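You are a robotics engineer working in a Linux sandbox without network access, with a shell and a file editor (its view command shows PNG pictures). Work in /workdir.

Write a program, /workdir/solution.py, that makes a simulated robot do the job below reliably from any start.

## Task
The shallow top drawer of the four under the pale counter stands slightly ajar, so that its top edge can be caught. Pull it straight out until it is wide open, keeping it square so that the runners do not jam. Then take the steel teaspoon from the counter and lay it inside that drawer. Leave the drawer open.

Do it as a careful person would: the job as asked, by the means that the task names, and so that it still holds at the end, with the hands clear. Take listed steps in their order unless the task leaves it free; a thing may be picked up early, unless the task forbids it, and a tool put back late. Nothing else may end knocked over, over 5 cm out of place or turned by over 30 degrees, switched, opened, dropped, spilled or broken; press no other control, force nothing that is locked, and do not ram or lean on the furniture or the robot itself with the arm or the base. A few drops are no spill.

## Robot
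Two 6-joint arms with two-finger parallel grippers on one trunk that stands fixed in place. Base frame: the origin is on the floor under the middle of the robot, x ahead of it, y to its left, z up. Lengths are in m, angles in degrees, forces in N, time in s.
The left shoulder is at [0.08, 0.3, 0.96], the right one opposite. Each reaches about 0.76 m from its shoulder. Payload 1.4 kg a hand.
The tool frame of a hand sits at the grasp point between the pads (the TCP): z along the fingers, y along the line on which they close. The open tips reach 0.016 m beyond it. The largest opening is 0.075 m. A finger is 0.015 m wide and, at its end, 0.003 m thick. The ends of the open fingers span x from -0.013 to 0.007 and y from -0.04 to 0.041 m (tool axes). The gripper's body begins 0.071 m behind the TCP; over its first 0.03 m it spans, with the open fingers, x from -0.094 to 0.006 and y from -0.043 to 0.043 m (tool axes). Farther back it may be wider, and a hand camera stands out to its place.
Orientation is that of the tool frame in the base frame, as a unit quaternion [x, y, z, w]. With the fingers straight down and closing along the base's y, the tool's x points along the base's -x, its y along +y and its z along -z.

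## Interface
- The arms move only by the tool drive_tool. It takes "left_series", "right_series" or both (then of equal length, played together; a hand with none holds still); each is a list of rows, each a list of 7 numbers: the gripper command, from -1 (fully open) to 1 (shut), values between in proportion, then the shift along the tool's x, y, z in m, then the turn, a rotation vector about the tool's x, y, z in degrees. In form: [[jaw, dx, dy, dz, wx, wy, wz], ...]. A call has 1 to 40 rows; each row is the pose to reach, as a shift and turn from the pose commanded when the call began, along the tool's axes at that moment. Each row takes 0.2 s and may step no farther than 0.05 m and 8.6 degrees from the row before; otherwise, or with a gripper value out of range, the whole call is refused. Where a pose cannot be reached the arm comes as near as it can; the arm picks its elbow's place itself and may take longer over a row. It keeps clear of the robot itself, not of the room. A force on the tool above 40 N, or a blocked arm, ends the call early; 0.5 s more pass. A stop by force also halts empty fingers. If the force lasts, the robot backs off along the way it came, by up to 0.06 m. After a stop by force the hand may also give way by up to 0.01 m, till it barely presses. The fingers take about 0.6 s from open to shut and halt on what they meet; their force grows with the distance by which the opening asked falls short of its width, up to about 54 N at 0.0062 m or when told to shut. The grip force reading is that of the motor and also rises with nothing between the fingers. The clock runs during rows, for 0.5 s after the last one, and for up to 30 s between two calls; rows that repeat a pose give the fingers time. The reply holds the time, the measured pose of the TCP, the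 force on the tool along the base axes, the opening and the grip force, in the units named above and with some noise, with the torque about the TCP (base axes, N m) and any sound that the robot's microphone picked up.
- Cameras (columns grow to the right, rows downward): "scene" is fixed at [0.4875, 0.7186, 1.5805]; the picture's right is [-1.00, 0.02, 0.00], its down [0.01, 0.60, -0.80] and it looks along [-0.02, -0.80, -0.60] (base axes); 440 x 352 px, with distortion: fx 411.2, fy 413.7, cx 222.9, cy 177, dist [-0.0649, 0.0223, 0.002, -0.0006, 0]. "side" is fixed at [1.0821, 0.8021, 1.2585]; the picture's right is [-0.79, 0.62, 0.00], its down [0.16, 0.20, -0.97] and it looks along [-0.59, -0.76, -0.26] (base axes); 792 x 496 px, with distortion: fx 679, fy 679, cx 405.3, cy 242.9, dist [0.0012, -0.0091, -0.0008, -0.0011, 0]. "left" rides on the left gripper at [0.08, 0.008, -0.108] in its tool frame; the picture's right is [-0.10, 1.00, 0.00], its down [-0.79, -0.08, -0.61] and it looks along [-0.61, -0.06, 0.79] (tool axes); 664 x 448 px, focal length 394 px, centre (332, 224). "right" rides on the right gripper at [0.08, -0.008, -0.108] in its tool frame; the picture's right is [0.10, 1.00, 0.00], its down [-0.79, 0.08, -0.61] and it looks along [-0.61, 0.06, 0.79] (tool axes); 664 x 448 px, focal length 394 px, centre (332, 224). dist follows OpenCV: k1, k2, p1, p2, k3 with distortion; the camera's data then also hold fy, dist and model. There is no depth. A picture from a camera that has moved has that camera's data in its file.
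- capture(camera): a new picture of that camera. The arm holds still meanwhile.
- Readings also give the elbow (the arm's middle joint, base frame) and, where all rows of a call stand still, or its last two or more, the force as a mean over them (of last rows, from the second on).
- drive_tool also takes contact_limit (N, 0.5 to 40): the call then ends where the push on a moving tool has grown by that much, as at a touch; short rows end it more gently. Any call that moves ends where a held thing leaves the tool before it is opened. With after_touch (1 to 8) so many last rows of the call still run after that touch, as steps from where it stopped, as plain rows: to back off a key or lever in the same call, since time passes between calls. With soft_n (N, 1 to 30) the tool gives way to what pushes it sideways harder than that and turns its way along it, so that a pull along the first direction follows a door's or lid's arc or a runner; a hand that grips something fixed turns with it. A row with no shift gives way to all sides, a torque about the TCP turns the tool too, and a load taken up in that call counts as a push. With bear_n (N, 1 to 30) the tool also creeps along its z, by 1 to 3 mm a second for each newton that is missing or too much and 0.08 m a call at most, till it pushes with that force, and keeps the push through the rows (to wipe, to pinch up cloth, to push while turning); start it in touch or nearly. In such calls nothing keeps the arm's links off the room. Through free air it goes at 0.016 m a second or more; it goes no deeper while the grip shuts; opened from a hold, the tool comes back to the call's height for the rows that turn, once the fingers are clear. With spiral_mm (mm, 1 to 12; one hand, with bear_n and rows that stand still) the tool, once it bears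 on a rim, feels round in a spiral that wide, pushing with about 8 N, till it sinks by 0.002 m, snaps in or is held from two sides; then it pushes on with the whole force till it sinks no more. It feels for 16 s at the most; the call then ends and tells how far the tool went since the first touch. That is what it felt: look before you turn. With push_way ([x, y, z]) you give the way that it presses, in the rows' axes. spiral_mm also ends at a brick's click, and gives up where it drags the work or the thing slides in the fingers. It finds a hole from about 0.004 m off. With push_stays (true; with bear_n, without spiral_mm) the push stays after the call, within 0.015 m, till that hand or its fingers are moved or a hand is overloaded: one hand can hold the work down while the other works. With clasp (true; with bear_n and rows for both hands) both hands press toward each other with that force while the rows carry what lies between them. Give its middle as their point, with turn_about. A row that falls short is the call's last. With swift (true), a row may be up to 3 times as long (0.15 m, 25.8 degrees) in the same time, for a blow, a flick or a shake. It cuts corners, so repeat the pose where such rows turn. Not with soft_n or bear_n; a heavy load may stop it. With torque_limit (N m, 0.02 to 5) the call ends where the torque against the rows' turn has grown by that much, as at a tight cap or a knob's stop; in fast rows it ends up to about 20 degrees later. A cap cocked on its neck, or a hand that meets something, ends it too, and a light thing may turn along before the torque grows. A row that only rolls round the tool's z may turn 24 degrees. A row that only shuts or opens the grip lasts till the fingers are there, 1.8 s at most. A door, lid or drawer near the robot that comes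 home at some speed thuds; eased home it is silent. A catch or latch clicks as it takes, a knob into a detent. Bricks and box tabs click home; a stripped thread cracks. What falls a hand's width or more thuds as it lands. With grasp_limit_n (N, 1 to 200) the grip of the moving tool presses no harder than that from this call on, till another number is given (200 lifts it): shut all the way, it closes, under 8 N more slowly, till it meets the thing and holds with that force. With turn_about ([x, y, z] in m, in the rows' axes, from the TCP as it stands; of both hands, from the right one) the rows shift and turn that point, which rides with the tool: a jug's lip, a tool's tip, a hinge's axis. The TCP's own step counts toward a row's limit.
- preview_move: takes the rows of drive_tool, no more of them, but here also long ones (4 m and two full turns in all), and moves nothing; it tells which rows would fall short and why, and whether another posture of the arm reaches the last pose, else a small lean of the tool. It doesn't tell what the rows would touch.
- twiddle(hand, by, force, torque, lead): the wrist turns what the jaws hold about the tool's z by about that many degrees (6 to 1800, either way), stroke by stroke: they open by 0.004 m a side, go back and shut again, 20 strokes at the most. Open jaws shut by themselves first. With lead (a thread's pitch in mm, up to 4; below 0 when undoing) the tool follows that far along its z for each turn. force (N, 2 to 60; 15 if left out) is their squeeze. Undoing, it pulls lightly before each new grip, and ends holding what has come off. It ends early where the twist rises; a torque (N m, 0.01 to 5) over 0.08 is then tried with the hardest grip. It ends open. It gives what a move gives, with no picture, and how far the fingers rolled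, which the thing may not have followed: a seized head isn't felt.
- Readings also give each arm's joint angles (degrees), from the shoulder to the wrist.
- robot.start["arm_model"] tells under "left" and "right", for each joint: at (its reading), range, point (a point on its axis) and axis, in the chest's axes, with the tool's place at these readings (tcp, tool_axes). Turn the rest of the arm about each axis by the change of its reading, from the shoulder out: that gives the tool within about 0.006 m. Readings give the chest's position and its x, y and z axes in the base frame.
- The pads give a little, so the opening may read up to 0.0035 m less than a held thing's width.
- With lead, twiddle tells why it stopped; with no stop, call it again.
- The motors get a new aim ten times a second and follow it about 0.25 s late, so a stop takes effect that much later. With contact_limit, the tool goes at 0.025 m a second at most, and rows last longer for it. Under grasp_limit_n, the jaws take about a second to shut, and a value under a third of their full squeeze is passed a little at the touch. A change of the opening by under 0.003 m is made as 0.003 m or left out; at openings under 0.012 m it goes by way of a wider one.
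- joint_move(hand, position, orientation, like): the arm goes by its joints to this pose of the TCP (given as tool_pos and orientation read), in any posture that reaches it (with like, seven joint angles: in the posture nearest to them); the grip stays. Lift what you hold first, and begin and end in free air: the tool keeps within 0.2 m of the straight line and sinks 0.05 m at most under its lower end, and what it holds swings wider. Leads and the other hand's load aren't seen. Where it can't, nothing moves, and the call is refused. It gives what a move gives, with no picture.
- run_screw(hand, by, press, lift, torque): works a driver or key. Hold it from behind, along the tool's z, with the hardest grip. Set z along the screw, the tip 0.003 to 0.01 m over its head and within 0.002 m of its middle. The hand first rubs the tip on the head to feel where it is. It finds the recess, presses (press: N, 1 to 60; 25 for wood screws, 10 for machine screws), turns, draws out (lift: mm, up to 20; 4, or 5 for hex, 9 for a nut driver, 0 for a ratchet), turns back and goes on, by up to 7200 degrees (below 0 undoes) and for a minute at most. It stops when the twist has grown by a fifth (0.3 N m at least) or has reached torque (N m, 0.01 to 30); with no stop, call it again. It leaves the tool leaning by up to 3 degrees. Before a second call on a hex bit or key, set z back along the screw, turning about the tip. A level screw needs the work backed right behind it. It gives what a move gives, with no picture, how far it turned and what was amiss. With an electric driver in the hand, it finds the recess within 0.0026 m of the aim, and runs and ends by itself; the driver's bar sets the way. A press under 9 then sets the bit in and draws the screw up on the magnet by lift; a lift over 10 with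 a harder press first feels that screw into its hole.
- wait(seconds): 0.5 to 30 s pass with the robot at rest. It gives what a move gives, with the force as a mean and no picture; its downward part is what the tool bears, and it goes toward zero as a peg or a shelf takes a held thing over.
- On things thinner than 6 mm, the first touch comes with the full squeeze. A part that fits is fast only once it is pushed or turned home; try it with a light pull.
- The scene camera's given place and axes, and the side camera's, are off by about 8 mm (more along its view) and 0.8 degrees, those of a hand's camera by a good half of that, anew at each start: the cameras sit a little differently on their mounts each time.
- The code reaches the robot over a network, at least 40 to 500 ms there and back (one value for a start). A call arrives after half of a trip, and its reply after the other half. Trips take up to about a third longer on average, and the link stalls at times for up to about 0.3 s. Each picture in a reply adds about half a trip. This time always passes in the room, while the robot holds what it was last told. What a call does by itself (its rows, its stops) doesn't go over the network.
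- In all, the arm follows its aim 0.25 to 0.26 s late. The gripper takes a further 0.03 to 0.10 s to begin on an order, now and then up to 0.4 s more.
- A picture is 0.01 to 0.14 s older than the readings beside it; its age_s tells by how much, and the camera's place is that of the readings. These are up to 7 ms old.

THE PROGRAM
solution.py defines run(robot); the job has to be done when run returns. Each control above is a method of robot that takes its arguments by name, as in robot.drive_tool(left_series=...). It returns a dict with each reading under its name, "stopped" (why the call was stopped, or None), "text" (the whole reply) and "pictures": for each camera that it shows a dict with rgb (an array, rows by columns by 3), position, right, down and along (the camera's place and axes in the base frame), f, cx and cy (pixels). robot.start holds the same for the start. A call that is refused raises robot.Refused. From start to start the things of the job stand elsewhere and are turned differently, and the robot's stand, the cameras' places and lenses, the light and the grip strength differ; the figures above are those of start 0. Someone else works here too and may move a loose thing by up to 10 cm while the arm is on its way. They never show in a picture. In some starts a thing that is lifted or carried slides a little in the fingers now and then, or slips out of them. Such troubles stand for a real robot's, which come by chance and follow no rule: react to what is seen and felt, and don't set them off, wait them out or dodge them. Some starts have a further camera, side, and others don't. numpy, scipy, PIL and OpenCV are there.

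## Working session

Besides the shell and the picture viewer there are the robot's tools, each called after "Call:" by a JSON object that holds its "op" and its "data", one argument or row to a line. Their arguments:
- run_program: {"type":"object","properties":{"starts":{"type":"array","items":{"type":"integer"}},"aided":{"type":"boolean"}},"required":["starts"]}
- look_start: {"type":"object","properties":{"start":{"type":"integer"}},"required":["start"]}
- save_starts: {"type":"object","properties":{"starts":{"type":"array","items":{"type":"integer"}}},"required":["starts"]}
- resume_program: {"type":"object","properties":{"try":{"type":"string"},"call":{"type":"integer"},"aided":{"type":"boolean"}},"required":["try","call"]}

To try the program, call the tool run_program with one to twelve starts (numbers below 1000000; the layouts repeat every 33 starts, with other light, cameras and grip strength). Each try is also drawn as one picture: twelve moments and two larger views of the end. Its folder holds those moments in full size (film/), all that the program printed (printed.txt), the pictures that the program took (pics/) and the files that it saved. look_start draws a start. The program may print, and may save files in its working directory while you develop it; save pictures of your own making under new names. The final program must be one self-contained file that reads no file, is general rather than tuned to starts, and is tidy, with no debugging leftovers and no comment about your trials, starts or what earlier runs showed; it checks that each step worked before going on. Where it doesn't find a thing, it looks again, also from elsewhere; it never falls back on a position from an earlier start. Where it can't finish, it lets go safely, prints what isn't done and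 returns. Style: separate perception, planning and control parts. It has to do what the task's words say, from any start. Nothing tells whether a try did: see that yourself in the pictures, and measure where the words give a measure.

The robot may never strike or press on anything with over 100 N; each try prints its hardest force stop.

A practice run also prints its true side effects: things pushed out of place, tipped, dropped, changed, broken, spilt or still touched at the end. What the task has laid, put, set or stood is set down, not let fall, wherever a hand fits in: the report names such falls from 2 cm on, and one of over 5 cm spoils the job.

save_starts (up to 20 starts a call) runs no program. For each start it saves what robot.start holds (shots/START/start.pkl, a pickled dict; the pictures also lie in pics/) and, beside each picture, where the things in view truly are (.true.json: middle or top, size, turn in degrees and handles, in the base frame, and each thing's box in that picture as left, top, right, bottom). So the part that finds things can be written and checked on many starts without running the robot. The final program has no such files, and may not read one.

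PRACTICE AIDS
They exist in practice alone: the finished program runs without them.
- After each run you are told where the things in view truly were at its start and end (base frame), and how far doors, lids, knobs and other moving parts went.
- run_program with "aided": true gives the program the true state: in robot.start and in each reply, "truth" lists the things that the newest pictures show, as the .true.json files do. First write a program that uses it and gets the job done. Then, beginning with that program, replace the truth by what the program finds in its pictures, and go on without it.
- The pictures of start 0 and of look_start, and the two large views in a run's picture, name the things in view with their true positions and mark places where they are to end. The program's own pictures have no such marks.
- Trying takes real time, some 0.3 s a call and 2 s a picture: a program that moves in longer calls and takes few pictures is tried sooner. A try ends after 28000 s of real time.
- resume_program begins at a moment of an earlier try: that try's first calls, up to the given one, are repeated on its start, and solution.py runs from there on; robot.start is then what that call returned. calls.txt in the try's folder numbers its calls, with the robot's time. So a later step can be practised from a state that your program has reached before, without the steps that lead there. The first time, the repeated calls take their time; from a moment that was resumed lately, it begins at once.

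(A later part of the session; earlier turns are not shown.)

```bash
cd /workdir; cat src/c_hand.py src/d_cabinet.py src/e_site.py src/f_things.py
```

```text
class Gripper:
    """The shape of a gripper in its tool frame. The fingers' y is counted from the pad outward."""

    WIDEST, PINCH_POINT = 0.075, np.array([0.0, 0.0, 0.011])
    OUTER_EDGE = np.array([[0.0064, 0.0023, 0.0153], [0.0064, 0.0071, -0.0118], [0.0064, 0.0203, -0.044]])
    INNER_EDGE = np.array([[0.0054, 0.0002, 0.0164], [-0.006, 0.0002, 0.0172],
                           [-0.0261, 0.0002, -0.009], [-0.0391, 0.0002, -0.03]])
    ROOT = np.array([[0.006, 0.0235, -0.06], [0.006, 0.0, -0.07], [-0.06, 0.0, -0.06]])
    RAIL = np.array([[0.003, -0.1, -0.059], [0.003, 0.1, -0.059]])
    WRIST = np.array([[-0.044, 0.0, z, 0.04] for z in (-0.125, -0.17, -0.21)])
    CAMERA = np.array([[0.04, 0.0, -0.1, 0.015], [0.08, 0.0, -0.108, 0.028]])

    @classmethod
    def finger(cls, points, opening, side):
        return (points + [0.0, opening / 2, 0.0]) * [1, side, 1]

    @classmethod
    def fingertips(cls, opening):
        """Spheres (x, y, z, radius) on the fingers' ends."""
        corners = np.r_[cls.OUTER_EDGE[:1], cls.INNER_EDGE[1:2]]
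        return np.c_[np.concatenate([cls.finger(corners, opening, side) for side in (-1, 1)]), np.zeros(4)]

    @classmethod
    def spheres(cls, opening):
        """Spheres that cover the rest of the fingers, the gripper's body, the wrist and the camera."""
        corners = np.r_[cls.OUTER_EDGE[1:], cls.INNER_EDGE[2:], cls.ROOT]
        fingers = np.concatenate([cls.finger(corners, opening, side) for side in (-1, 1)])
        body = np.stack(grid([-0.08, -0.045, -0.008], [-0.04, 0.0, 0.04], [-0.085], [0.016]), 1)
        return np.r_[np.c_[fingers, np.zeros(len(fingers))], body, cls.WRIST, cls.CAMERA]

    @classmethod
    def outline(cls, opening):
        rows = []
        for side in (-1, 1):
            outer, inner = (cls.finger(edge, opening, side) for edge in (cls.OUTER_EDGE, cls.INNER_EDGE))
            rows += [Outline.line(a, b, 10, [0, side, 0], True) for a, b in zip(outer, outer[1:])]
            rows += [Outline.line(a, b, n, [0, -side, 0], True) for a, b, n in zip(inner, inner[1:], (4, 10, 8))]
            rows.append(Outline.line(outer[0], inner[0], 2, [0, 0, 1], True))
        return Outline(rows)


class HandCamera:
    """Where a camera really sits on its gripper, measured on the fingers that it sees."""

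    SPREAD = np.array([0.005, 0.005, 0.009, 0.008, 0.008, 0.008])

    def __init__(self, picture, tool):
        self.nominal = tool.inverse() @ picture.camera
        self.mount, self.share = self.nominal, 0.0

    def calibrate(self, picture, opening):
        to_camera = self.nominal.inverse()
        fit = Fit(picture, Gripper.outline(opening), lambda points, xs: to_camera.nudged(xs).to_world(points),
                  self.SPREAD).search(tries=1000).refine()
        if fit.share() > max(self.share, 0.5):
            self.mount, self.share = to_camera.nudged(fit.x).inverse(), fit.share()

    def mask(self, picture, opening):
        """Marks the pixels that the gripper hides."""
        hidden = np.zeros(picture.open.shape, np.uint8)
        corners = np.r_[Gripper.OUTER_EDGE, Gripper.INNER_EDGE, Gripper.ROOT]
        for side in (-1, 1):
            pixels = picture.project(self.mount.to_local(Gripper.finger(corners, opening, side)))
            cv2.fillConvexPoly(hidden, cv2.convexHull(np.int32(pixels)), 1)
        rail = picture.project(self.mount.to_local(Gripper.RAIL))
        cv2.fillConvexPoly(hidden, np.int32(np.r_[rail, rail[::-1] + [0, 1000]]), 1)
        picture.open = cv2.dilate(hidden, cv2.getStructuringElement(cv2.MORPH_ELLIPSE, (11, 11))) == 0


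class Cabinet:
    """The shape of the drawer unit. Its frame lies on the floor under the counter's edge, in the middle
    of the drawers: x is the way they slide out, y runs along the counter, z is up."""

    TOP, SLAB_BOTTOM, FREE_END, DEPTH = 0.910, 0.8815, -0.318, 0.6
    BAR_HEIGHTS, BAR_HALF, BAR_RADIUS, POST = (0.805, 0.6576, 0.51, 0.3835), 0.1, 0.0057, 0.081
    FACE, FRONT_BACK, FRONT_HALF, FRONT_BOTTOM, FRONT_TOP = -0.039, -0.057, 0.294, 0.733, 0.877
    GAPS = (0.584, 0.436)
    INNER_FRONT, INNER_HALF, WALL, WALL_TOP, FLOOR = -0.066, 0.2465, 0.012, 0.848, 0.7685
    TRAVEL = 0.475

    @classmethod
    def boxes(cls, opening):
        """Solid parts as (low corner, high corner)."""
        outer = cls.INNER_HALF + cls.WALL
        inner_front = opening + cls.INNER_FRONT
        return np.array([
            [[-cls.DEPTH, cls.FREE_END, cls.SLAB_BOTTOM], [0.0, 1.2, cls.TOP]],
            [[-cls.DEPTH, -cls.FRONT_HALF, 0.0], [cls.FACE, 1.2, cls.FRONT_BOTTOM]],
            [[-cls.DEPTH, cls.FRONT_HALF, 0.0], [cls.FACE, 1.2, cls.SLAB_BOTTOM]],
            [[opening + cls.FRONT_BACK, -cls.FRONT_HALF, cls.FRONT_BOTTOM],
             [opening + cls.FACE, cls.FRONT_HALF, cls.FRONT_TOP]],
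            [[-cls.DEPTH, -outer, cls.FLOOR - cls.WALL], [inner_front, outer, cls.FLOOR]],
            [[-cls.DEPTH, -outer, cls.FLOOR], [inner_front, -cls.INNER_HALF, cls.WALL_TOP]],
            [[-cls.DEPTH, cls.INNER_HALF, cls.FLOOR], [inner_front, outer, cls.WALL_TOP]]])

    @classmethod
    def hides(cls, points, eye, opening):
        """Which points cannot be seen from the eye."""
        low, high = (cls.boxes(opening) + [[0.001], [-0.001]]).transpose(1, 0, 2)
        way = (eye - points)[:, None] + 1e-12
        a, b = (low - points[:, None]) / way, (high - points[:, None]) / way
        enter, leave = np.minimum(a, b).max(2).clip(0), np.maximum(a, b).min(2).clip(max=1)
        return (enter < leave).any(1)

    @staticmethod
    def rod(a, b, radius, count, eye, part):
        """Both flanks of a dark rod."""
        a, b = np.array(a, float), np.array(b, float)
        side = unit(np.cross(b - a, a - eye))
        return [Outline.line(a + s * radius * side, b + s * radius * side, count, s * side, True, part) for s in (-1, 1)]

    @classmethod
    def handle(cls, x, z, count, eye, part):
        rows = cls.rod([x, -cls.BAR_HALF, z], [x, cls.BAR_HALF, z], cls.BAR_RADIUS, count, eye, part)
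        away = unit(([x, 0, z] - eye) * [1, 0, 1])
        side = np.cross([0, 1, 0], away)
        for s in (-1, 1):
            end = [x, s * cls.BAR_HALF, z] + cls.BAR_RADIUS * away * np.sign(s * eye[1] - cls.BAR_HALF)
            rows.append(Outline.line(end - 0.002 * side, end + 0.002 * side, 2, [0, s, 0], True, part))
            rows += cls.rod([x + cls.FACE, s * cls.POST, z], [x - 0.012, s * cls.POST, z], 0.0045, 2, eye, part)
        return rows

    @classmethod
    def outline(cls, eye, opening):
        """What is seen from the eye. The parts "handle", "front" and "box" move with the drawer."""
        line, half = Outline.line, cls.FRONT_HALF
        rows = cls.handle(opening, cls.BAR_HEIGHTS[0], 16, eye, "handle")
        for z in cls.BAR_HEIGHTS[1:]:
            rows += cls.handle(0.0, z, 8, eye, "lower")
        for z in cls.GAPS:
            rows += cls.rod([cls.FACE, -half, z], [cls.FACE, half, z], 0.002, 8, eye, "gap")
        rows += cls.rod([cls.FACE, half + 0.002, 0.3], [cls.FACE, half + 0.002, 0.73], 0.002, 8, eye, "gap")
        for z in (cls.TOP, cls.SLAB_BOTTOM):
            rows.append(line([0, cls.FREE_END, z], [0, 0.6, z], 40, part="slab"))
        rows.append(line([0, cls.FREE_END, cls.TOP], [-0.4, cls.FREE_END, cls.TOP], 12, part="slab"))
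        face, back = opening + cls.FACE, opening + cls.FRONT_BACK
        for x, z in ((face, cls.FRONT_TOP), (face, cls.FRONT_BOTTOM), (back, cls.FRONT_TOP)):
            rows.append(line([x, -half, z], [x, half, z], 20, part="front"))
        for s in (-1, 1):
            rows.append(line([face, s * half, cls.FRONT_BOTTOM], [face, s * half, cls.FRONT_TOP], 6, [0, s, 0], part="front"))
            for y in (cls.INNER_HALF, cls.INNER_HALF + cls.WALL):
                rows.append(line([-0.1, s * y, cls.WALL_TOP], [back, s * y, cls.WALL_TOP], 12, part="wall"))
            rows.append(line([-0.1, s * cls.INNER_HALF, cls.FLOOR], [back, s * cls.INNER_HALF, cls.FLOOR], 12, part="wall"))
        outline = Outline(rows)
        return outline.only(~cls.hides(outline.points, eye, opening))


class View:
    """A picture, with the joint angles at which it was taken and the camera's place on the hand."""

    def __init__(self, hand, picture, joints, mount):
        self.hand, self.picture, self.joints, self.mount = hand, picture, joints, mount


class Sighting:
    """The cabinet's outline fitted to a view. It gives the tool's pose in the cabinet's frame and the
    drawer's opening, starting from a guess of both and the 7 x 7 covariance of that guess."""

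    def __init__(self, view, tool, opening, covariance):
        self.view, self.guess, self.guessed_opening = view, tool, opening
        self.root = np.linalg.cholesky(covariance)
        self.fit = self.aim(np.zeros(7)).search().refine()
        self.fit = self.aim(self.fit.x).refine((3, 2, 2))
        self.tool, self.opening = self.decode(self.fit.x)
        self.covariance = self.root @ self.fit.covariance @ self.root.T
        self.share, self.count = self.fit.share(), self.fit.matched.sum()

    def decode(self, x):
        change = self.root @ x
        return self.guess.nudged(change), self.guessed_opening + change[6]

    def aim(self, x):
        tool, opening = self.decode(x)
        camera, picture = tool @ self.view.mount, self.view.picture
        outline = Cabinet.outline(camera.p, opening)
        off_centre = np.abs(picture.project(camera.to_local(outline.points)) - picture.centre)
        outline = outline.only((off_centre < picture.centre + 40).all(1))
        slides = np.isin(outline.part, ("handle", "front"))[:, None] * [1.0, 0.0, 0.0]

        def place(points, xs):
            change = xs @ self.root.T
            points = points + slides * (self.guessed_opening + change[:, 6] - opening)[:, None, None]
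            return (self.guess.nudged(change) @ self.view.mount).to_local(points)

        fit = Fit(picture, outline, place, np.ones(7))
        fit.x = x
        return fit


def dark_strokes(picture):
    """The two end pixels of each thin, dark, straight stroke, longest first."""
    grey = picture.log.mean(2)
    depth = cv2.morphologyEx(grey, cv2.MORPH_BLACKHAT, cv2.getStructuringElement(cv2.MORPH_ELLIPSE, (21, 21)))
    dark = cv2.morphologyEx(np.uint8((depth > 0.35) & picture.open), cv2.MORPH_OPEN, np.ones((3, 3)))
    count, labels = cv2.connectedComponents(dark)
    strokes = []
    for label in range(1, count):
        pixels = np.argwhere(labels == label)[:, ::-1].astype(np.float32)
        if len(pixels) > 100:
            along, centre = cv2.fitLine(pixels, cv2.DIST_L1, 0, 0.01, 0.01).reshape(2, 2)
            reach = (pixels - centre) @ along
            if np.ptp(reach) ** 2 > 5 * len(pixels):
                strokes.append((np.ptp(reach), centre + np.outer([reach.min(), reach.max()], along)))
    return [ends for _, ends in sorted(strokes, key=lambda stroke: -stroke[0])]


def search_cabinet(view, tool):
    """Takes each dark stroke for one of the bar handles, until the whole cabinet fits the picture."""
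    camera, ajar = tool @ view.mount, 0.04
    guesses = []
    for ends in dark_strokes(view.picture)[:8]:
        rays = view.picture.rays(ends) @ camera.R.T
        if rays[:, 2].max() > -0.1:
            continue
        rays /= -rays[:, 2:]
        drop = 2 * Cabinet.BAR_HALF / np.linalg.norm(rays[0] - rays[1])
        middle = camera.p + drop * rays.mean(0)
        out = unit(np.cross(rays[0] - rays[1], UP))
        axes = turn(UP, azimuth(out * np.sign(out @ (camera.p - middle))))
        for level, z in enumerate(Cabinet.BAR_HEIGHTS):
            bar = np.array([ajar * (level == 0), 0.0, z])
            misfit = abs(middle[2] - z) / drop
            if misfit < 0.3:
                guesses.append((misfit + 0.1 * level, bar, Pose(middle - axes @ bar, axes).inverse() @ tool))
    for _, bar, guess in sorted(guesses, key=lambda g: g[0])[:6]:
        about_bar = np.diag([0.012] * 3 + [0.07] * 3 + [0.025])
        about_bar[:3, 3:6] = 0.07 * np.cross(np.eye(3), guess.p - bar).T
        seen = Sighting(view, guess, ajar, about_bar @ about_bar.T)
        if seen.share > 0.75 and seen.count > 100 and seen.fit.share("handle") > 0.6 and seen.opening > -0.01:
            return seen
    return None


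class Site:
    """Where the cabinet stands, how far its drawer is out, and how each arm's readings err:
    one Kalman state, which every sighting of the cabinet refines."""

    ARM = {"left": slice(4, 19), "right": slice(19, 34)}
    ARM_SPREAD = np.r_[1.5, 2.0, 3.0, 3.0, 3.0, 3.0, [0.02] * 3, [0.002] * 3, [0.006] * 3]
    SPREAD = np.r_[0.05, 0.05, 8.0, 0.05, ARM_SPREAD, ARM_SPREAD]
    UNMODELLED = np.diag(np.r_[[0.0015] * 3, [0.004] * 3, 0.0005] ** 2)
    WORKING_POSTURES = np.array([[0.0, 25.0, 95.0, 60.0, 90.0, 0.0], [0.0, 60.0, 60.0, 20.0, 90.0, 0.0]])

    def __init__(self, kinematics):
        self.kinematics = kinematics
        self.x = np.zeros(len(self.SPREAD))
        information = np.diag(self.SPREAD ** -2.0)
        for hand in HANDS:
            for q in self.WORKING_POSTURES:
                tip = self.jacobian(hand, q)[:3, self.ARM[hand]] / 0.01
                information[self.ARM[hand], self.ARM[hand]] += tip.T @ tip
        self.covariance = np.linalg.inv(information)

    @property
    def opening(self):
        return self.x[3]

    @staticmethod
    def cabinet(x):
        return Pose([x[0], x[1], 0.0], turn(UP, x[2]))

    def shoulder(self, hand):
        return self.cabinet(self.x).to_local(self.kinematics[hand].base)

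    def tool(self, hand, q, x=None):
        """The tool's true pose, in the cabinet's frame, at these joint readings."""
        x = self.x if x is None else x
        error = x[self.ARM[hand]]
        flange = self.kinematics[hand].forward(q + error[:6]).shifted(error[6:9])
        return self.cabinet(x).inverse() @ flange @ Pose().nudged(error[9:])

    def joints(self, hand, tool):
        """The joint readings that bring the tool to a true pose, and their slack (below 0: out of reach)."""
        error = self.x[self.ARM[hand]]
        flange = self.cabinet(self.x) @ tool @ Pose().nudged(error[9:]).inverse()
        q, spare = self.kinematics[hand].inverse(flange.shifted(-error[6:9]))
        q = q - error[:6]
        return q, np.minimum(spare, self.kinematics[hand].slack(q))

    def camera(self, view):
        return self.tool(view.hand, view.joints) @ view.mount

    def jacobian(self, hand, q):
        here = self.tool(hand, q)
        H = np.zeros((7, len(self.x)))
        for i in np.r_[0:3, self.ARM[hand]]:
            step = np.eye(len(self.x))[i] * self.SPREAD[i] * 1e-3
            H[:6, i] = here.way_to(self.tool(hand, q, self.x + step)) / step[i]
        H[6, 3] = 1.0
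        return H

    def begin(self, seen):
        """Sets the cabinet where a first sighting puts it."""
        read = self.kinematics[seen.view.hand].forward(seen.view.joints)
        yaw = azimuth((read.R @ seen.tool.R.T)[:, 0])
        self.x[:4] = *(read.p - turn(UP, yaw) @ seen.tool.p)[:2], yaw, seen.opening
        self.absorb(seen)

    def absorb(self, seen):
        hand, q, prior = seen.view.hand, seen.view.joints, self.x
        for _ in range(3):
            H = self.jacobian(hand, q)
            miss = np.r_[self.tool(hand, q).way_to(seen.tool), seen.opening - self.opening] + H @ (self.x - prior)
            expected = H @ self.covariance @ H.T + self.UNMODELLED
            gain = self.covariance @ H.T @ np.linalg.inv(expected)
            self.x = prior + gain @ miss
        self.covariance -= gain @ (expected - seen.covariance) @ gain.T

    def observe(self, view):
        """Refines the state with a view. Returns the sighting, or None where the cabinet was not recognised."""
        H = self.jacobian(view.hand, view.joints)
        expected = H @ self.covariance @ H.T + self.UNMODELLED
        seen = Sighting(view, self.tool(view.hand, view.joints), self.opening, expected)
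        if seen.share < 0.62 or seen.count < 20:
            return None
        self.absorb(seen)
        return seen

    def drawer_moved(self, by, doubt):
        self.x[3] += by
        self.covariance[3, 3] += doubt ** 2


class Spoon:
    LENGTH = 0.14


class Mug:
    RADIUS, HEIGHT, HANDLE = 0.04, 0.095, 0.037
```

```bash
cd /workdir; cat src/p_plan.py src/r_arm.py src/s_job.py src/y_dev.py
```

```text
# ======================================================================
# Planning: poses and paths, all in the cabinet's frame
# ======================================================================

def lookout(yaw):
    """Joint angles that hold the hand high and near the shoulder, with its camera looking ahead and down.
    The yaw counts toward the other arm."""
    return np.array([yaw, -3.0, 86.0, 72.0, 90.0, 0.0])


def polyline(corners, count=12):
    return np.concatenate([np.linspace(a, b, count) for a, b in zip(corners, corners[1:])])


def shortfall(value, wanted):
    """0 where the value is as large as wanted, 1 where it is zero."""
    return np.maximum(1.0 - value / wanted, 0.0) ** 2


def minimise(cost, mean, spread, rounds=10, tries=120):
    """Cross-entropy search; cost takes a stack of candidates."""
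    rng, best = np.random.default_rng(0), mean[None]
    for _ in range(rounds):
        candidates = np.r_[best, mean + spread * rng.standard_normal((tries,) + mean.shape)]
        best = candidates[np.argsort(cost(candidates))[:tries // 10]]
        mean, spread = best.mean(0), 0.3 * spread + 0.7 * best.std(0)
    return best[0]


def pinching(stance):
    """The tool's pose for a stance (x, y, z, toward, tilt): it pinches at that point of a level surface
    with its fingertips just on it, and its fingers are raised by tilt toward an azimuth."""
    R = tool_axes(stance[..., 3], stance[..., 4])
    lowest = (R[..., 2, :] @ Gripper.fingertips(0.0)[:, :3].T).min(-1)
    return Pose(stance[..., :3] - (R @ Gripper.PINCH_POINT) * [1, 1, 0] - np.multiply.outer(lowest, UP), R)


def raised(stance, up, back=0.0):
    shift = up * UP - back * heading(stance[..., 3])
    return stance + np.concatenate([shift, np.zeros_like(shift[..., :2])], -1)


class Planner:
    WIDE_OPEN = Cabinet.TRAVEL - 0.015
    BAR_OPENING, SPOON_OPENING = 0.046, 0.05
    HOVER, ABOVE = (0.06, 0.05), (0.035, 0.012)

    def __init__(self, site):
        self.site, self.mugs = site, []

    def distance(self, points):
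        """Signed distance from points to the nearest part of the cabinet or a mug."""
        x, z = self.site.opening, Cabinet.BAR_HEIGHTS[0]
        bar = [[x + Cabinet.FACE, -Cabinet.BAR_HALF, z - 0.006], [x + 0.006, Cabinet.BAR_HALF, z + 0.006]]
        gaps = [np.maximum(low - points, points - high) for low, high in np.r_[Cabinet.boxes(x), [bar]]]
        for mug in self.mugs:
            aside = np.linalg.norm(points[..., :2] - mug[:2], axis=-1) - Mug.RADIUS
            gaps.append(np.stack([aside, points[..., 2] - mug[2] - Mug.HEIGHT], -1))
        return np.min([np.linalg.norm(gap.clip(0), axis=-1) + gap.max(-1).clip(max=0) for gap in gaps], 0)

    def clearance(self, tools, spheres):
        return (self.distance(tools.to_world(spheres[:, :3])) - spheres[:, 3]).min(-1)

    def slack(self, hand, *tools):
        return np.min([self.site.joints(hand, tool)[1] for tool in tools], 0)

    def route(self, hand, start, goal):
        """A path of joint angles that keeps clear of the room, by way of higher postures where needed."""
        spheres = np.r_[Gripper.spheres(Gripper.WIDEST), Gripper.fingertips(Gripper.WIDEST)]
        best = (np.inf, None)
        for first, last in zip(*grid([0.0, 0.2, 0.5, 1.0], [0.0, 0.2, 0.5, 1.0])):
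            path = polyline([start, start + first * (lookout(start[0]) - start),
                             goal + last * (lookout(goal[0]) - goal), goal])
            room = self.clearance(self.site.tool(hand, path), spheres)
            wanted = min(room[0], room[-1], 0.04)
            cost = 200 * (wanted - room.min()) + first + last
            if room.min() > min(wanted, 0.01) - 0.004 and cost < best[0]:
                best = (cost, path)
        return best[1]

    def pull(self):
        """The hand and its grasp on the middle of the bar with which one straight pull opens the drawer."""
        roll, swing, pitch = grid([-90.0, 90.0], np.arange(-35.0, 36.0, 5.0), np.arange(10.0, 46.0, 2.5))
        R = turn([0, -1, 0], pitch) @ turn(UP, swing) @ tool_axes(180.0, 90.0, roll=roll)
        grasps = Pose([self.site.opening, 0.0, Cabinet.BAR_HEIGHTS[0]], R).backed_off(-0.003)
        stroke = [grasps.shifted([x, 0, 0]) for x in np.linspace(0, self.WIDE_OPEN - self.site.opening, 10)]
        options = []
        for hand in HANDS:
            slack = self.slack(hand, grasps.backed_off(0.09), *stroke, stroke[-1].backed_off(0.05))
            cost = 10 * shortfall(slack, 20.0) + (swing / 30) ** 2 + ((pitch - 20) / 20) ** 2
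            options.append((np.where(slack > -3, cost, np.inf).min(), hand, grasps[cost.argmin()]))
        cost, hand, grasp = min(options, key=lambda option: option[0])
        return (hand, grasp) if cost < np.inf else None

    def viewpoint(self, hand, target, distance, facing=None):
        """Joint angles that show a point from about this far, in the free picture above the fingers."""
        aside, tilt, away = grid(np.arange(-60.0, 61.0, 5.0), np.arange(10.0, 46.0, 2.5), np.arange(0.8, 1.5, 0.1))
        toward = azimuth(target - self.site.shoulder(hand)) + aside
        R = tool_axes(toward, tilt)
        sight = unit([-0.38, 0.0, 0.92])
        tools = Pose(target, R) @ Pose(Gripper.CAMERA[-1, :3] + np.outer(away * distance, sight)).inverse()
        q, slack = self.site.joints(hand, tools)
        room = self.clearance(tools, np.r_[Gripper.spheres(Gripper.WIDEST), Gripper.fingertips(Gripper.WIDEST)])
        high_enough = (tools.p[:, 2] > Cabinet.TOP + Mug.HEIGHT + 0.04) | (tools.p[:, 0] > 0.08)
        askew = aside if facing is None else wrap(toward - facing)
        cost = (askew / 30) ** 2 + (tilt / 25) ** 2 + ((away - 1) / 0.3) ** 2 + shortfall(slack, 8.0)
        cost[(slack < 0) | (room < 0.04) | ~high_enough] = np.inf
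        return q[cost.argmin()] if cost.min() < np.inf else None

    def pick(self, spoon):
        """The hand and stance that best pinch the spoon's handle, or None.
        The closing fingers turn a spoon straight that lies askew between them."""
        along, aside, tilt = grid([0.0, -0.015, -0.03], np.arange(-70.0, 71.0, 5.0), np.arange(10.0, 66.0, 2.5))
        points = spoon.to_world(np.outer(along, [1, 0, 0]))
        options = []
        for hand in HANDS:
            toward = azimuth(points - self.site.shoulder(hand)) + aside
            askew = np.abs(wrap(2 * (toward - azimuth(spoon.R[:, 0])))) / 2
            stances = np.c_[points, toward, tilt]
            slack = self.slack(hand, *(pinching(raised(stances, *by)) for by in ((0, 0), self.ABOVE, self.HOVER)))
            room = self.clearance(pinching(stances), Gripper.spheres(self.SPOON_OPENING))
            cost = ((askew / 25) ** 2 + (aside / 50) ** 2 + ((tilt - 28) / 15) ** 2 + (along / 0.03) ** 2
                    + 4 * shortfall(slack, 12.0) + 10 * shortfall(room, 0.018))
            cost[(slack < 0) | (room < 0.0) | (askew > 60)] = np.inf
            options.append((cost.min(), hand, stances[cost.argmin()]))
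        cost, hand, stance = min(options, key=lambda option: option[0])
        return (hand, stance) if cost < np.inf else None

    def place(self, hand, picked):
        """The stance that lays the picked spoon on the drawer's floor, away from its walls, or None."""
        front = self.site.opening + Cabinet.INNER_FRONT
        x, y, aside, tilt = grid(np.arange(0.06, front, 0.04), np.arange(-0.15, 0.16, 0.015),
                                 np.arange(-30.0, 31.0, 10.0), np.arange(15.0, 46.0, 2.5))
        points = np.c_[x, y, np.full(len(x), Cabinet.FLOOR)]
        toward = azimuth(points - self.site.shoulder(hand)) + aside
        stances = np.c_[points, picked[3] + wrap(toward - picked[3]), tilt]
        ends = np.abs(heading(toward)) * (Spoon.LENGTH / 2 + 0.015)
        margin = np.min([x - ends[:, 0], front - x - ends[:, 0], Cabinet.INNER_HALF - np.abs(y) - ends[:, 1]], 0)
        slack = self.slack(hand, pinching(stances), pinching(raised(stances, 0.06)))
        room = self.clearance(pinching(stances), Gripper.spheres(self.SPOON_OPENING))
        cost = (4 * shortfall(slack, 10.0) + 10 * shortfall(room, 0.025) + 3 * shortfall(margin, 0.05)
                + ((tilt - picked[4]) / 8) ** 2 + ((stances[:, 3] - picked[3]) / 60) ** 2 + (x / 0.3) ** 2)
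        cost[(slack < 0) | (room < 0.0) | (margin < 0.0)] = np.inf
        return stances[cost.argmin()] if cost.min() < np.inf else None

    def carry(self, hand, picked, placed):
        """A low path of joint angles from above the one stance to above the other, which keeps the spoon
        over the counter or the drawer where the arm's reach allows."""
        start, end = raised(picked, *self.ABOVE), raised(placed, 0.04)
        spoon = picked[:3] + np.outer(np.linspace(-0.09, 0.09, 5), heading(picked[3]))
        spheres = np.r_[Gripper.spheres(0.0), np.c_[pinching(picked).to_local(spoon), np.full(len(spoon), 0.005)]]

        def stances(vias):
            return polyline([np.broadcast_to(start, vias[:, 0].shape), *vias.swapaxes(0, 1), end], 7)

        def cost(vias):
            path = stances(vias)
            tools = pinching(path.reshape(-1, 5))
            slack = self.slack(hand, tools).reshape(path.shape[:2])
            room = self.clearance(tools, spheres).reshape(path.shape[:2])
            steps = np.diff(path, axis=0)
            lengths = np.linalg.norm(steps[..., :3], axis=-1)
            x, y, z = np.moveaxis(path[1:, :, :3], -1, 0)
            overhang = np.minimum(x + 0.035, np.abs(y) - Cabinet.INNER_HALF + 0.05).clip(0)
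            return ((3 + 40 * (z - Cabinet.TOP).clip(0) + 400 * overhang) * lengths).sum(0) \
                + np.abs(steps[..., 3:] / [60, 20]).sum((0, 2)) \
                + 4 * shortfall(slack, 6.0).max(0) + 15 * shortfall(room, 0.028).max(0)

        vias = np.linspace(start, end, 5)[1:-1]
        vias[:2, 2] = start[2]
        vias = minimise(cost, vias, np.array([0.05, 0.05, 0.03, 12.0, 6.0]), rounds=14)
        return self.site.joints(hand, pinching(stances(vias[None])[:, 0]))[0]


# ======================================================================
# Control
# ======================================================================

class Stuck(Exception):
    """A step of the job cannot be done."""


class Arm:
    """Moves one arm along paths of joint angles and takes its pictures."""

    ROW_TURN, MOST_ROWS = 6.0, 40

    def __init__(self, robot, readings, site, hand):
        self.robot, self.readings, self.site, self.hand = robot, readings, site, hand
        self.kinematics, self.jaw = site.kinematics[hand], -1.0
        picture = Picture(robot.start["pictures"][hand])
        self.camera = HandCamera(picture, self.read_pose)
        self.camera.calibrate(picture, self.opening)
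        self.camera_settled = False

    @property
    def opening(self):
        return self.readings[self.hand + "_opening"]

    @property
    def read_pose(self):
        return Pose(self.readings[self.hand + "_tool_pos"],
                    Rotation.from_quat(self.readings[self.hand + "_orientation"]).as_matrix())

    @property
    def joints(self):
        return self.kinematics.inverse(self.read_pose)[0]

    @property
    def pose(self):
        return self.site.tool(self.hand, self.joints)

    def look(self):
        picture = Picture(self.robot.capture(camera=self.hand)["pictures"][self.hand])
        if not self.camera_settled:
            self.camera.calibrate(picture, self.opening)
            self.camera_settled = self.camera.share > 0
        self.camera.mask(picture, self.opening)
        q = self.kinematics.inverse(picture.camera @ self.camera.nominal.inverse())[0]
        return View(self.hand, picture, q, self.camera.mount)

    def send(self, shifts, turns, **options):
        """One call of rows. Returns whether it ran to its end."""
        rows = np.c_[np.full(len(shifts), self.jaw), shifts, turns].tolist()
        reply = self.robot.drive_tool(**{self.hand + "_series": rows}, **options)
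        self.readings.update(reply)
        return not reply["stopped"]

    def follow(self, path, pace=0.03, **options):
        """Drives from where the arm stands through a dense path of joint angles, `pace` metres to a row.
        Returns whether nothing stopped it."""
        path = np.r_[[self.joints], path]
        poses = self.kinematics.forward(path)
        steps = poses[:-1].way_to(poses[1:])
        rows = np.maximum(np.linalg.norm(steps[:, :3], axis=1) / pace,
                          np.degrees(np.linalg.norm(steps[:, 3:], axis=1)) / self.ROW_TURN)
        rows = np.r_[0.0, np.cumsum(rows + 1e-6)]
        at = np.linspace(0, rows[-1], int(np.ceil(rows[-1])) + 1)
        poses = self.kinematics.forward(np.stack([np.interp(at, rows, angles) for angles in path.T], 1))
        for first in range(0, len(at) - 1, self.MOST_ROWS):
            moves = poses[first].inverse() @ poses[first + 1:first + 1 + self.MOST_ROWS]
            if not self.send(moves.p, Rotation.from_matrix(moves.R).as_rotvec(degrees=True), **options):
                return False
        return True

    def move(self, goal, pace=0.02, **options):
        """Drives straight to a true pose."""
        return self.follow(self.site.joints(self.hand, self.pose.line_to(goal))[0], pace, **options)

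    def settle(self, goal, within=0.003, pace=0.02):
        """Drives straight to a true pose and makes up for what the soft joints fall short by."""
        for _ in range(3):
            if not self.move(goal, pace):
                return False
            if np.linalg.norm(self.pose.p - goal.p) < within:
                break
        return True

    def grip(self, opening, **options):
        self.jaw = float(np.clip(1 - 2 * opening / Gripper.WIDEST, -1, 1))
        self.send(np.zeros((1, 3)), np.zeros((1, 3)), **options)


class Job:
    OPEN_ENOUGH = 0.92 * Cabinet.TRAVEL

    def __init__(self, robot):
        self.robot, readings = robot, dict(robot.start)
        chest = Pose(readings["chest position"], Rotation.from_matrix(np.transpose(readings["chest axes"])).as_matrix())
        self.site = Site({hand: Kinematics(readings["arm_model"][hand], chest) for hand in HANDS})
        self.planner = Planner(self.site)
        self.arms = {hand: Arm(robot, readings, self.site, hand) for hand in HANDS}

    def travel(self, arm, goal):
        path = self.planner.route(arm.hand, arm.joints, goal)
        return path is not None and arm.follow(path)

    def park(self, arm):
        return self.travel(arm, lookout(-25.0))

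    def look(self, arm):
        view = arm.look()
        view.sighting = self.site.observe(view)
        return view

    def find_cabinet(self):
        """Raises both hands and turns each in turn until its camera shows the drawers."""
        for arm in self.arms.values():
            lift = arm.read_pose.line_to(arm.read_pose.shifted(0.08 * UP))
            path = arm.kinematics.inverse(lift)[0]
            arm.follow(np.r_[path, polyline([path[-1], lookout(0.0)])])
        for arm in self.arms.values():
            for yaw in (30.0, 5.0, 55.0, -25.0, -55.0):
                arm.follow(polyline([arm.joints, lookout(yaw)]))
                view = arm.look()
                seen = search_cabinet(view, arm.kinematics.forward(view.joints))
                if seen is not None:
                    self.site.begin(seen)
                    self.park(arm)
                    return
            arm.follow(polyline([arm.joints, lookout(-25.0)]))
        raise Stuck("the drawers were not found")

    def calibrate_arms(self):
        """Shows each arm the handles, which tells how its readings err."""
        for arm in self.arms.values():
            for target, distance in (([0.0, 0.0, 0.72], 0.55), ([0.05, 0.0, 0.8], 0.35)):
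                goal = self.planner.viewpoint(arm.hand, np.array(target), distance, facing=180.0)
                if goal is not None and self.travel(arm, goal):
                    self.look(arm)
            self.park(arm)

    def open_drawer(self):
        for _ in range(4):
            if self.site.opening > self.OPEN_ENOUGH:
                return
            plan = self.planner.pull()
            if plan is None:
                raise Stuck("the drawer's handle is out of reach")
            self.pull_drawer(self.arms[plan[0]], plan[1].R)
        if self.site.opening < self.OPEN_ENOUGH:
            raise Stuck("the drawer did not come wide open")

    def pull_drawer(self, arm, R):
        def on_bar():
            return Pose([self.site.opening, 0.0, Cabinet.BAR_HEIGHTS[0]], R).backed_off(-0.003)

        arm.grip(Planner.BAR_OPENING)
        if not self.travel(arm, self.site.joints(arm.hand, on_bar().backed_off(0.09))[0]):
            return
        self.look(arm)
        arm.settle(on_bar().backed_off(0.04))
        self.look(arm)
        if arm.settle(on_bar(), 0.005, pace=0.01):
            arm.grip(0.0)
            start = arm.pose
            if 0.005 < arm.opening < 0.02:
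                arm.move(start.shifted([Planner.WIDE_OPEN - self.site.opening, 0, 0]), pace=0.012, soft_n=6)
            self.site.drawer_moved(arm.pose.p[0] - start.p[0], 0.02)
            arm.grip(Planner.BAR_OPENING)
        arm.move(arm.pose.backed_off(0.05), pace=0.015)
        self.look(arm)
        self.park(arm)


import pickle,time
np.set_printoptions(precision=4,suppress=True,linewidth=170)
LOG=[];TRUTH={};VERBOSE=[True]
def note(*a):
    print(*a)
class Spy:
    def __init__(s,robot): s.robot,s.start,s.Refused=robot,robot.start,robot.Refused; s.job=None; s.take(robot.start)
    def take(s,r):
        for t in r.get('truth') or []: TRUTH[t['name']]=t
    def capture(s,camera):
        r=s.robot.capture(camera=camera); s.take(r); s.last=r
        if camera in HANDS: s.pending=r
        return r
    def drive_tool(s,**kw):
        r=s.robot.drive_tool(**kw); s.take(r)
        h='left' if 'left_series' in kw else 'right';rows=kw[h+'_series']
        extra={k:v for k,v in r.items() if not(k.startswith(('left_','right_','chest')) or k in('text','t','truth','pictures','stopped') or 'joints allow' in k)}
        if VERBOSE[0] or r['stopped'] or extra:
            P=s.job.arms[h].kinematics.inverse(Pose(r[h+'_tool_pos'],Rotation.from_quat(r[h+'_orientation']).as_matrix()))[0]
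            note(' ',h[0],'t',r['t'],'n',len(rows),'at',s.job.site.tool(h,P).p.round(4),'q',P.round(),'F',r[h+'_ft_force'],'op',r[h+'_opening'],r[h+'_grasp_force'],r['stopped'] or '',extra or '')
        return r
    def __getattr__(s,k): return getattr(s.robot,k)
_look=Arm.look
def look(arm):
    v=_look(arm);r=arm.robot.pending
    LOG.append(dict(hand=arm.hand,pic=r['pictures'][arm.hand],truth=r.get('truth'),q=v.joints,opening=arm.opening,mount=(v.mount.p,v.mount.R),x=arm.site.x.copy(),P=arm.site.covariance.copy(),tag=TAG[0]))
    return v
TAG=['']
Arm.look=look
_obs=Site.observe
def observe(site,view):
    before=site.tool(view.hand,view.joints);seen=_obs(site,view)
    if seen is None: note('  look',len(LOG)-1,'none')
    else:
        w=before.way_to(seen.tool);note('  look',len(LOG)-1,TAG[0],'innov',(w[:3]*1e3).round(1),np.degrees(w[3:]).round(1),'share',round(seen.share,2),seen.count,'open',round(site.opening,4))
    LOG[-1].update(x=site.x.copy(),P=site.covariance.copy())
    return seen
Site.observe=observe
def save():
    with open('log.pkl','wb') as f: pickle.dump(LOG,f)
def true_frame(robot):
    t=[t for t in robot.start['truth'] if t['name']=='top tea counter drawer'][0]
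    return Pose((np.array(t['handles'][0])-heading(135.)*t['now'])*[1,1,0],turn(UP,135))
```

```bash
cd /workdir; cat e4.py lib.py dbg.py showlog.py t13.py t14.py mont.py; cat t11.py
```

```text
def run(robot):
    robot=Spy(robot);C=true_frame(robot)
    job=robot.job=Job(robot)
    def spoon():
        t=TRUTH['teaspoon'];return C.inverse()@Pose(np.array(t['centre'])*[1,1,0]+UP*t['foot_top_z'][0],turn(UP,t['yaw']))
    try:
        job.find_cabinet();TAG[0]='cal';job.calibrate_arms();TAG[0]='pull';job.open_drawer()
        note('opening',job.site.opening,TRUTH['top tea counter drawer']['now'])
        arm=job.arms['right'];TAG[0]='over'
        for y in (.4,.15):
            q=job.planner.viewpoint('right',np.array([-.07,y,.91]),.38)
            if q is not None and job.travel(arm,q): job.look(arm)
        if 'mug' in TRUTH: job.planner.mugs=[C.to_local(TRUTH['mug']['centre'])*[1,1,0]+UP*.91]
        TAG[0]='hover'
        for k in range(4):
            sp=spoon();pick=job.planner.pick(sp)
            note('spoon',sp.p,azimuth(sp.R[:,0]).round(),'r',np.linalg.norm((sp.p-job.site.shoulder('right'))[:2]).round(3),pick and (pick.hand,pick.toward.round(),pick.tilt,pick.cost.round(1)))
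            if pick is None: return
            arm=job.arms[pick.hand]
            job.travel(arm,job.site.joints(arm.hand,pick.hover)[0]);job.look(arm)
            arm.grip(Pick.OPENING);robot.capture('scene');job.look(arm)
            if np.linalg.norm(spoon().p-sp.p)<.005: break
        TAG[0]='grasp'
        arm.settle(pick.above);job.look(arm);note('goal',pick.grasp.p)
        arm.move(pick.grasp,pace=.006);job.look(arm)
        arm.grip(0);job.look(arm)
        if 'side' in robot.start['pictures']: robot.capture('side')
        TAG[0]='held';arm.move(pick.above,pace=.008);job.look(arm);note(TRUTH['teaspoon'])
        place=job.planner.place(pick);note('place',place.p)
        arm.follow(job.planner.carry(pick,arm.pose,place),pace=.02);job.look(arm)
        arm.settle(place.shifted(UP*.02));arm.move(place,pace=.006);job.look(arm);note(TRUTH['teaspoon'])
        arm.grip(.04);TAG[0]='laid';arm.move(place.shifted(UP*.12));job.look(arm)
        q=job.planner.viewpoint(arm.hand,place.p,.35)
        if q is not None and job.travel(arm,q): job.look(arm)
        job.park(arm)
    finally: save()
import glob
for f in sorted(glob.glob('src/[a-w]_*.py'))+['dbg.py']: exec(compile(open(f).read(),f,'exec'))
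def true_things(s):
    T={}
    for f in glob.glob(f'shots/{s%33}/pics/*.true.json'):
        for t in json.load(open(f))['things']: T[t['name']]=t
    return T
def true_cabinet(s):
    return Pose((np.array(true_things(s)['top tea counter drawer']['handles'][0])-heading(135.)*.05)*[1,1,0],turn(UP,135))
def load_run(run):
    s=int(run.rstrip('/').split('start')[-1]);d=start(s%33)
    K={h:Kinematics(d['arm_model'][h],Pose(d['chest position'])) for h in HANDS}
    return s,pickle.load(open(run+'/log.pkl','rb')),Site(K)
def view_of(l,site=None):
    p=Picture(l['pic']);c=HandCamera(p,Pose());c.mount=Pose(*l['mount']);c.mask(p,l['opening'])
    if site: site.x,site.covariance=l['x'].copy(),l['P'].copy()
    return View(l['hand'],p,l['q'],c.mount)
import pickle,json,glob,time,os,sys
from mont import mont
np.set_printoptions(precision=4,suppress=True,linewidth=170)
def draw(fit,k=1,gain=None,im=None):
    p=fit.picture
    if im is None:
        g=gain or 110/np.median(p.rgb)
        im=cv2.resize(np.clip(p.rgb[...,::-1]*g,0,255).astype(np.uint8),None,fx=k,fy=k,interpolation=cv2.INTER_CUBIC)
    for q,m,v in zip(fit.pixels(fit.x)[0],fit.matched,fit.visible):
        if v: cv2.circle(im,(int((q[0]+.5)*k*4-2),int((q[1]+.5)*k*4-2)),5,(0,255,0) if m else (0,0,255),-1,cv2.LINE_AA,2)
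    return im
def start(s): return pickle.load(open(f'shots/{s}/start.pkl','rb'))
def toolpose(d,h): return Pose(d[h+'_tool_pos'],Rotation.from_quat(d[h+'_orientation']).as_matrix())
import pickle,sys
from mont import *
L=pickle.load(open(sys.argv[1]+'/log.pkl','rb'))
idx=eval(sys.argv[2]) if len(sys.argv)>2 else range(len(L))
cols=int(sys.argv[3]) if len(sys.argv)>3 else 3
k=float(sys.argv[4]) if len(sys.argv)>4 else 1
print([(i,l['tag']) for i,l in enumerate(L)])
mont([L[i]['pic']['rgb'][...,::-1] for i in idx],cols,'v/a.png',[f"{i} {L[i]['tag']}" for i in idx],size=(int(664*k),int(448*k)))
exec(open('lib.py').read())
s,L,site=load_run(sys.argv[1]);ims=[]
for i in eval(sys.argv[2]):
    v=view_of(L[i]);site.x,site.covariance=L[i-1]['x'],L[i-1]['P']
    H=site.jacobian(v.hand,v.joints);T=site.tool(v.hand,v.joints)
    seen=Sighting(v,T,site.opening,H@site.covariance@H.T+site.UNMODELLED);w=T.way_to(seen.tool)
    print(i,(w[:3]*1e3).round(1),np.degrees(w[3:]).round(1),round(seen.share,2),seen.count,L[i]['mount'][0])
    ims.append(draw(seen.fit))
mont(ims,min(3,len(ims)),'v/a.png')
exec(open('lib.py').read())
def true_site(s):
    d=start(s);K={h:Kinematics(d['arm_model'][h],Pose(d['chest position'])) for h in HANDS}
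    site=Site(K);C=true_cabinet(s);site.x[:4]=*C.p[:2],135,.46
    return site,C
if __name__=='__main__':
  for s in eval(sys.argv[1]):
    site,C=true_site(s);P=Planner(site);T=true_things(s)
    if 'mug' in T: P.mugs=[C.to_local(T['mug']['centre'])*[1,1,0]+UP*.91]
    t=T['teaspoon'];sp=C.inverse()@Pose(np.array(t['centre'])*[1,1,0]+UP*.91,turn(UP,t['yaw']))
    t0=time.time();pk=P.pick(sp)
    if pk is None: print(s,'no pick');continue
    h,st=pk;pl=P.place(h,st);t1=time.time()
    if pl is None: print(s,'no place');continue
    q=P.carry(h,st,pl);t2=time.time();tools=site.tool(h,q)
    print(s,'pick',st.round(3),'skew',abs(wrap(2*(st[3]-azimuth(sp.R[:,0])))/2).round(),'place',pl.round(3),'slack',site.kinematics[h].slack(q).min().round(1),'room',P.clearance(tools,Gripper.spheres(0)).min().round(3),round(t1-t0,1),round(t2-t1,1))
    print('     ',tools.p[::7].round(3).tolist(),np.degrees(np.arccos(-tools.R[::7,2,2])).round())
import cv2,numpy as np,sys
def mont(ims,cols,out,labels=None,size=None):
    if size: ims=[cv2.resize(i,size,interpolation=cv2.INTER_AREA if i.shape[1]>size[0] else cv2.INTER_CUBIC) for i in ims]
    h=max(i.shape[0] for i in ims);w=max(i.shape[1] for i in ims)
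    rows=(len(ims)+cols-1)//cols
    M=np.zeros((rows*h,cols*w,3),np.uint8)
    for k,i in enumerate(ims):
        i=i.copy()
        if i.ndim==2: i=cv2.cvtColor(i,cv2.COLOR_GRAY2BGR)
        if labels: cv2.putText(i,str(labels[k]),(4,16),0,0.55,(0,255,255),2)
        M[k//cols*h:k//cols*h+i.shape[0],k%cols*w:k%cols*w+i.shape[1]]=i
    cv2.imwrite(out,M)
for f in ('src/a_geom.py','src/b_edges.py','src/c_hand.py','src/d_cabinet.py','dbg.py'): exec(open(f).read())
names=['SLAB_BOTTOM','FREE_END','BAR_HALF','BAR_RADIUS','POST','FACE','FRONT_BACK','FRONT_HALF','FRONT_BOTTOM','FRONT_TOP','INNER_HALF','WALL','WALL_TOP','FLOOR']
def getd(): return np.array([getattr(Cabinet,n) for n in names]+list(Cabinet.BAR_HEIGHTS[1:])+list(Cabinet.GAPS))
def setd(v):
    for n,a in zip(names,v): setattr(Cabinet,n,a)
    k=len(names);Cabinet.BAR_HEIGHTS=(.805,*v[k:k+3]);Cabinet.GAPS=tuple(v[k+3:])
V=[]
for s in (5,12,31):
    L=pickle.load(open(f'runs/005_start{s}/log.pkl','rb'));E=pickle.load(open(f'err{s}.pkl','rb'))
    dr=[t for t in json.load(open(f'shots/{s}/pics/000_scene.true.json'))['things'] if t['name']=='top tea counter drawer'][0]
    C=Pose((np.array(dr['handles'][0])-heading(135.)*.05)*[1,1,0],turn(UP,135))
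    cams={};op=.05
    for l,e in zip([l for l in L if l['tag'] not in('scene','side','r_grip','l_grip')],E):
        p=Picture(l['pic']);h=l['hand'];T=Pose(*l['tool'])
        if h not in cams: cams[h]=HandCamera(p,T); cams[h].calibrate(p,l['opening'])
        cams[h].mask(p,l['opening'])
        t=[t for t in l['truth'] if t['name']=='top tea counter drawer']
        if t: op=t[0]['now']
        if e[7]>.58: V.append([p,C.inverse()@T.nudged(e[5])@cams[h].mount,op,l['tag'],s])
hid=Cabinet.hides
for it in range(4):
    d0=getd();I=np.eye(len(d0))/.003**2;b=np.zeros(len(d0));sh=[]
    for v in V:
        p,cam,op=v[:3]
        f=Fit(p,Cabinet.outline(cam.p,op),lambda P,x:moved(cam.to_local(P),x),[.01]*3+[.03]*3).refine((4,3,2))
        cam=v[1]=cam@Pose().nudged(f.x).inverse();f.x[:]=0;sh.append(f.share())
        Cabinet.hides=classmethod(lambda c,P,e,o:np.zeros(len(P),bool));full=Cabinet.outline(cam.p,op);keep=~hid(full.points,cam.p,op)
        f.outline=full.only(keep);here,n=f.normals(f.x);off,found=f.offsets(here,n,4);ok=found&p.shows(here)&(f.outline.part!='gap')
        Jp=((f.pixels(np.eye(6)*1e-5)-here)*n).sum(2).T*1e5
        Jd=[]
        for k in range(len(d0)):
            setd(d0+np.eye(len(d0))[k]*1e-4);Jd.append(((p.project(cam.to_local(Cabinet.outline(cam.p,op).points[keep]))-here)*n).sum(1)*1e4)
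        setd(d0);Jd=np.array(Jd).T;Cabinet.hides=hid
        w=ok/(1+(off/1.5)**2)
        A=(Jp.T*w)@Jp+np.diag(np.array([.01]*3+[.03]*3)**-2.);B=(Jp.T*w)@Jd
        I+=(Jd.T*w)@Jd-B.T@np.linalg.solve(A,B);b+=Jd.T@(w*off)-B.T@np.linalg.solve(A,Jp.T@(w*off))
    I[-5:-2,-5:-2]+=np.eye(3)/.0005**2
    setd(d0+np.linalg.solve(I,b));print(np.mean(sh),np.min(sh))
    print({n:round(float(a),4) for n,a in zip(names+['b1','b2','b3','g1','g2'],getd())})
print(np.sqrt(np.diag(np.linalg.inv(I)))*1e3)
```

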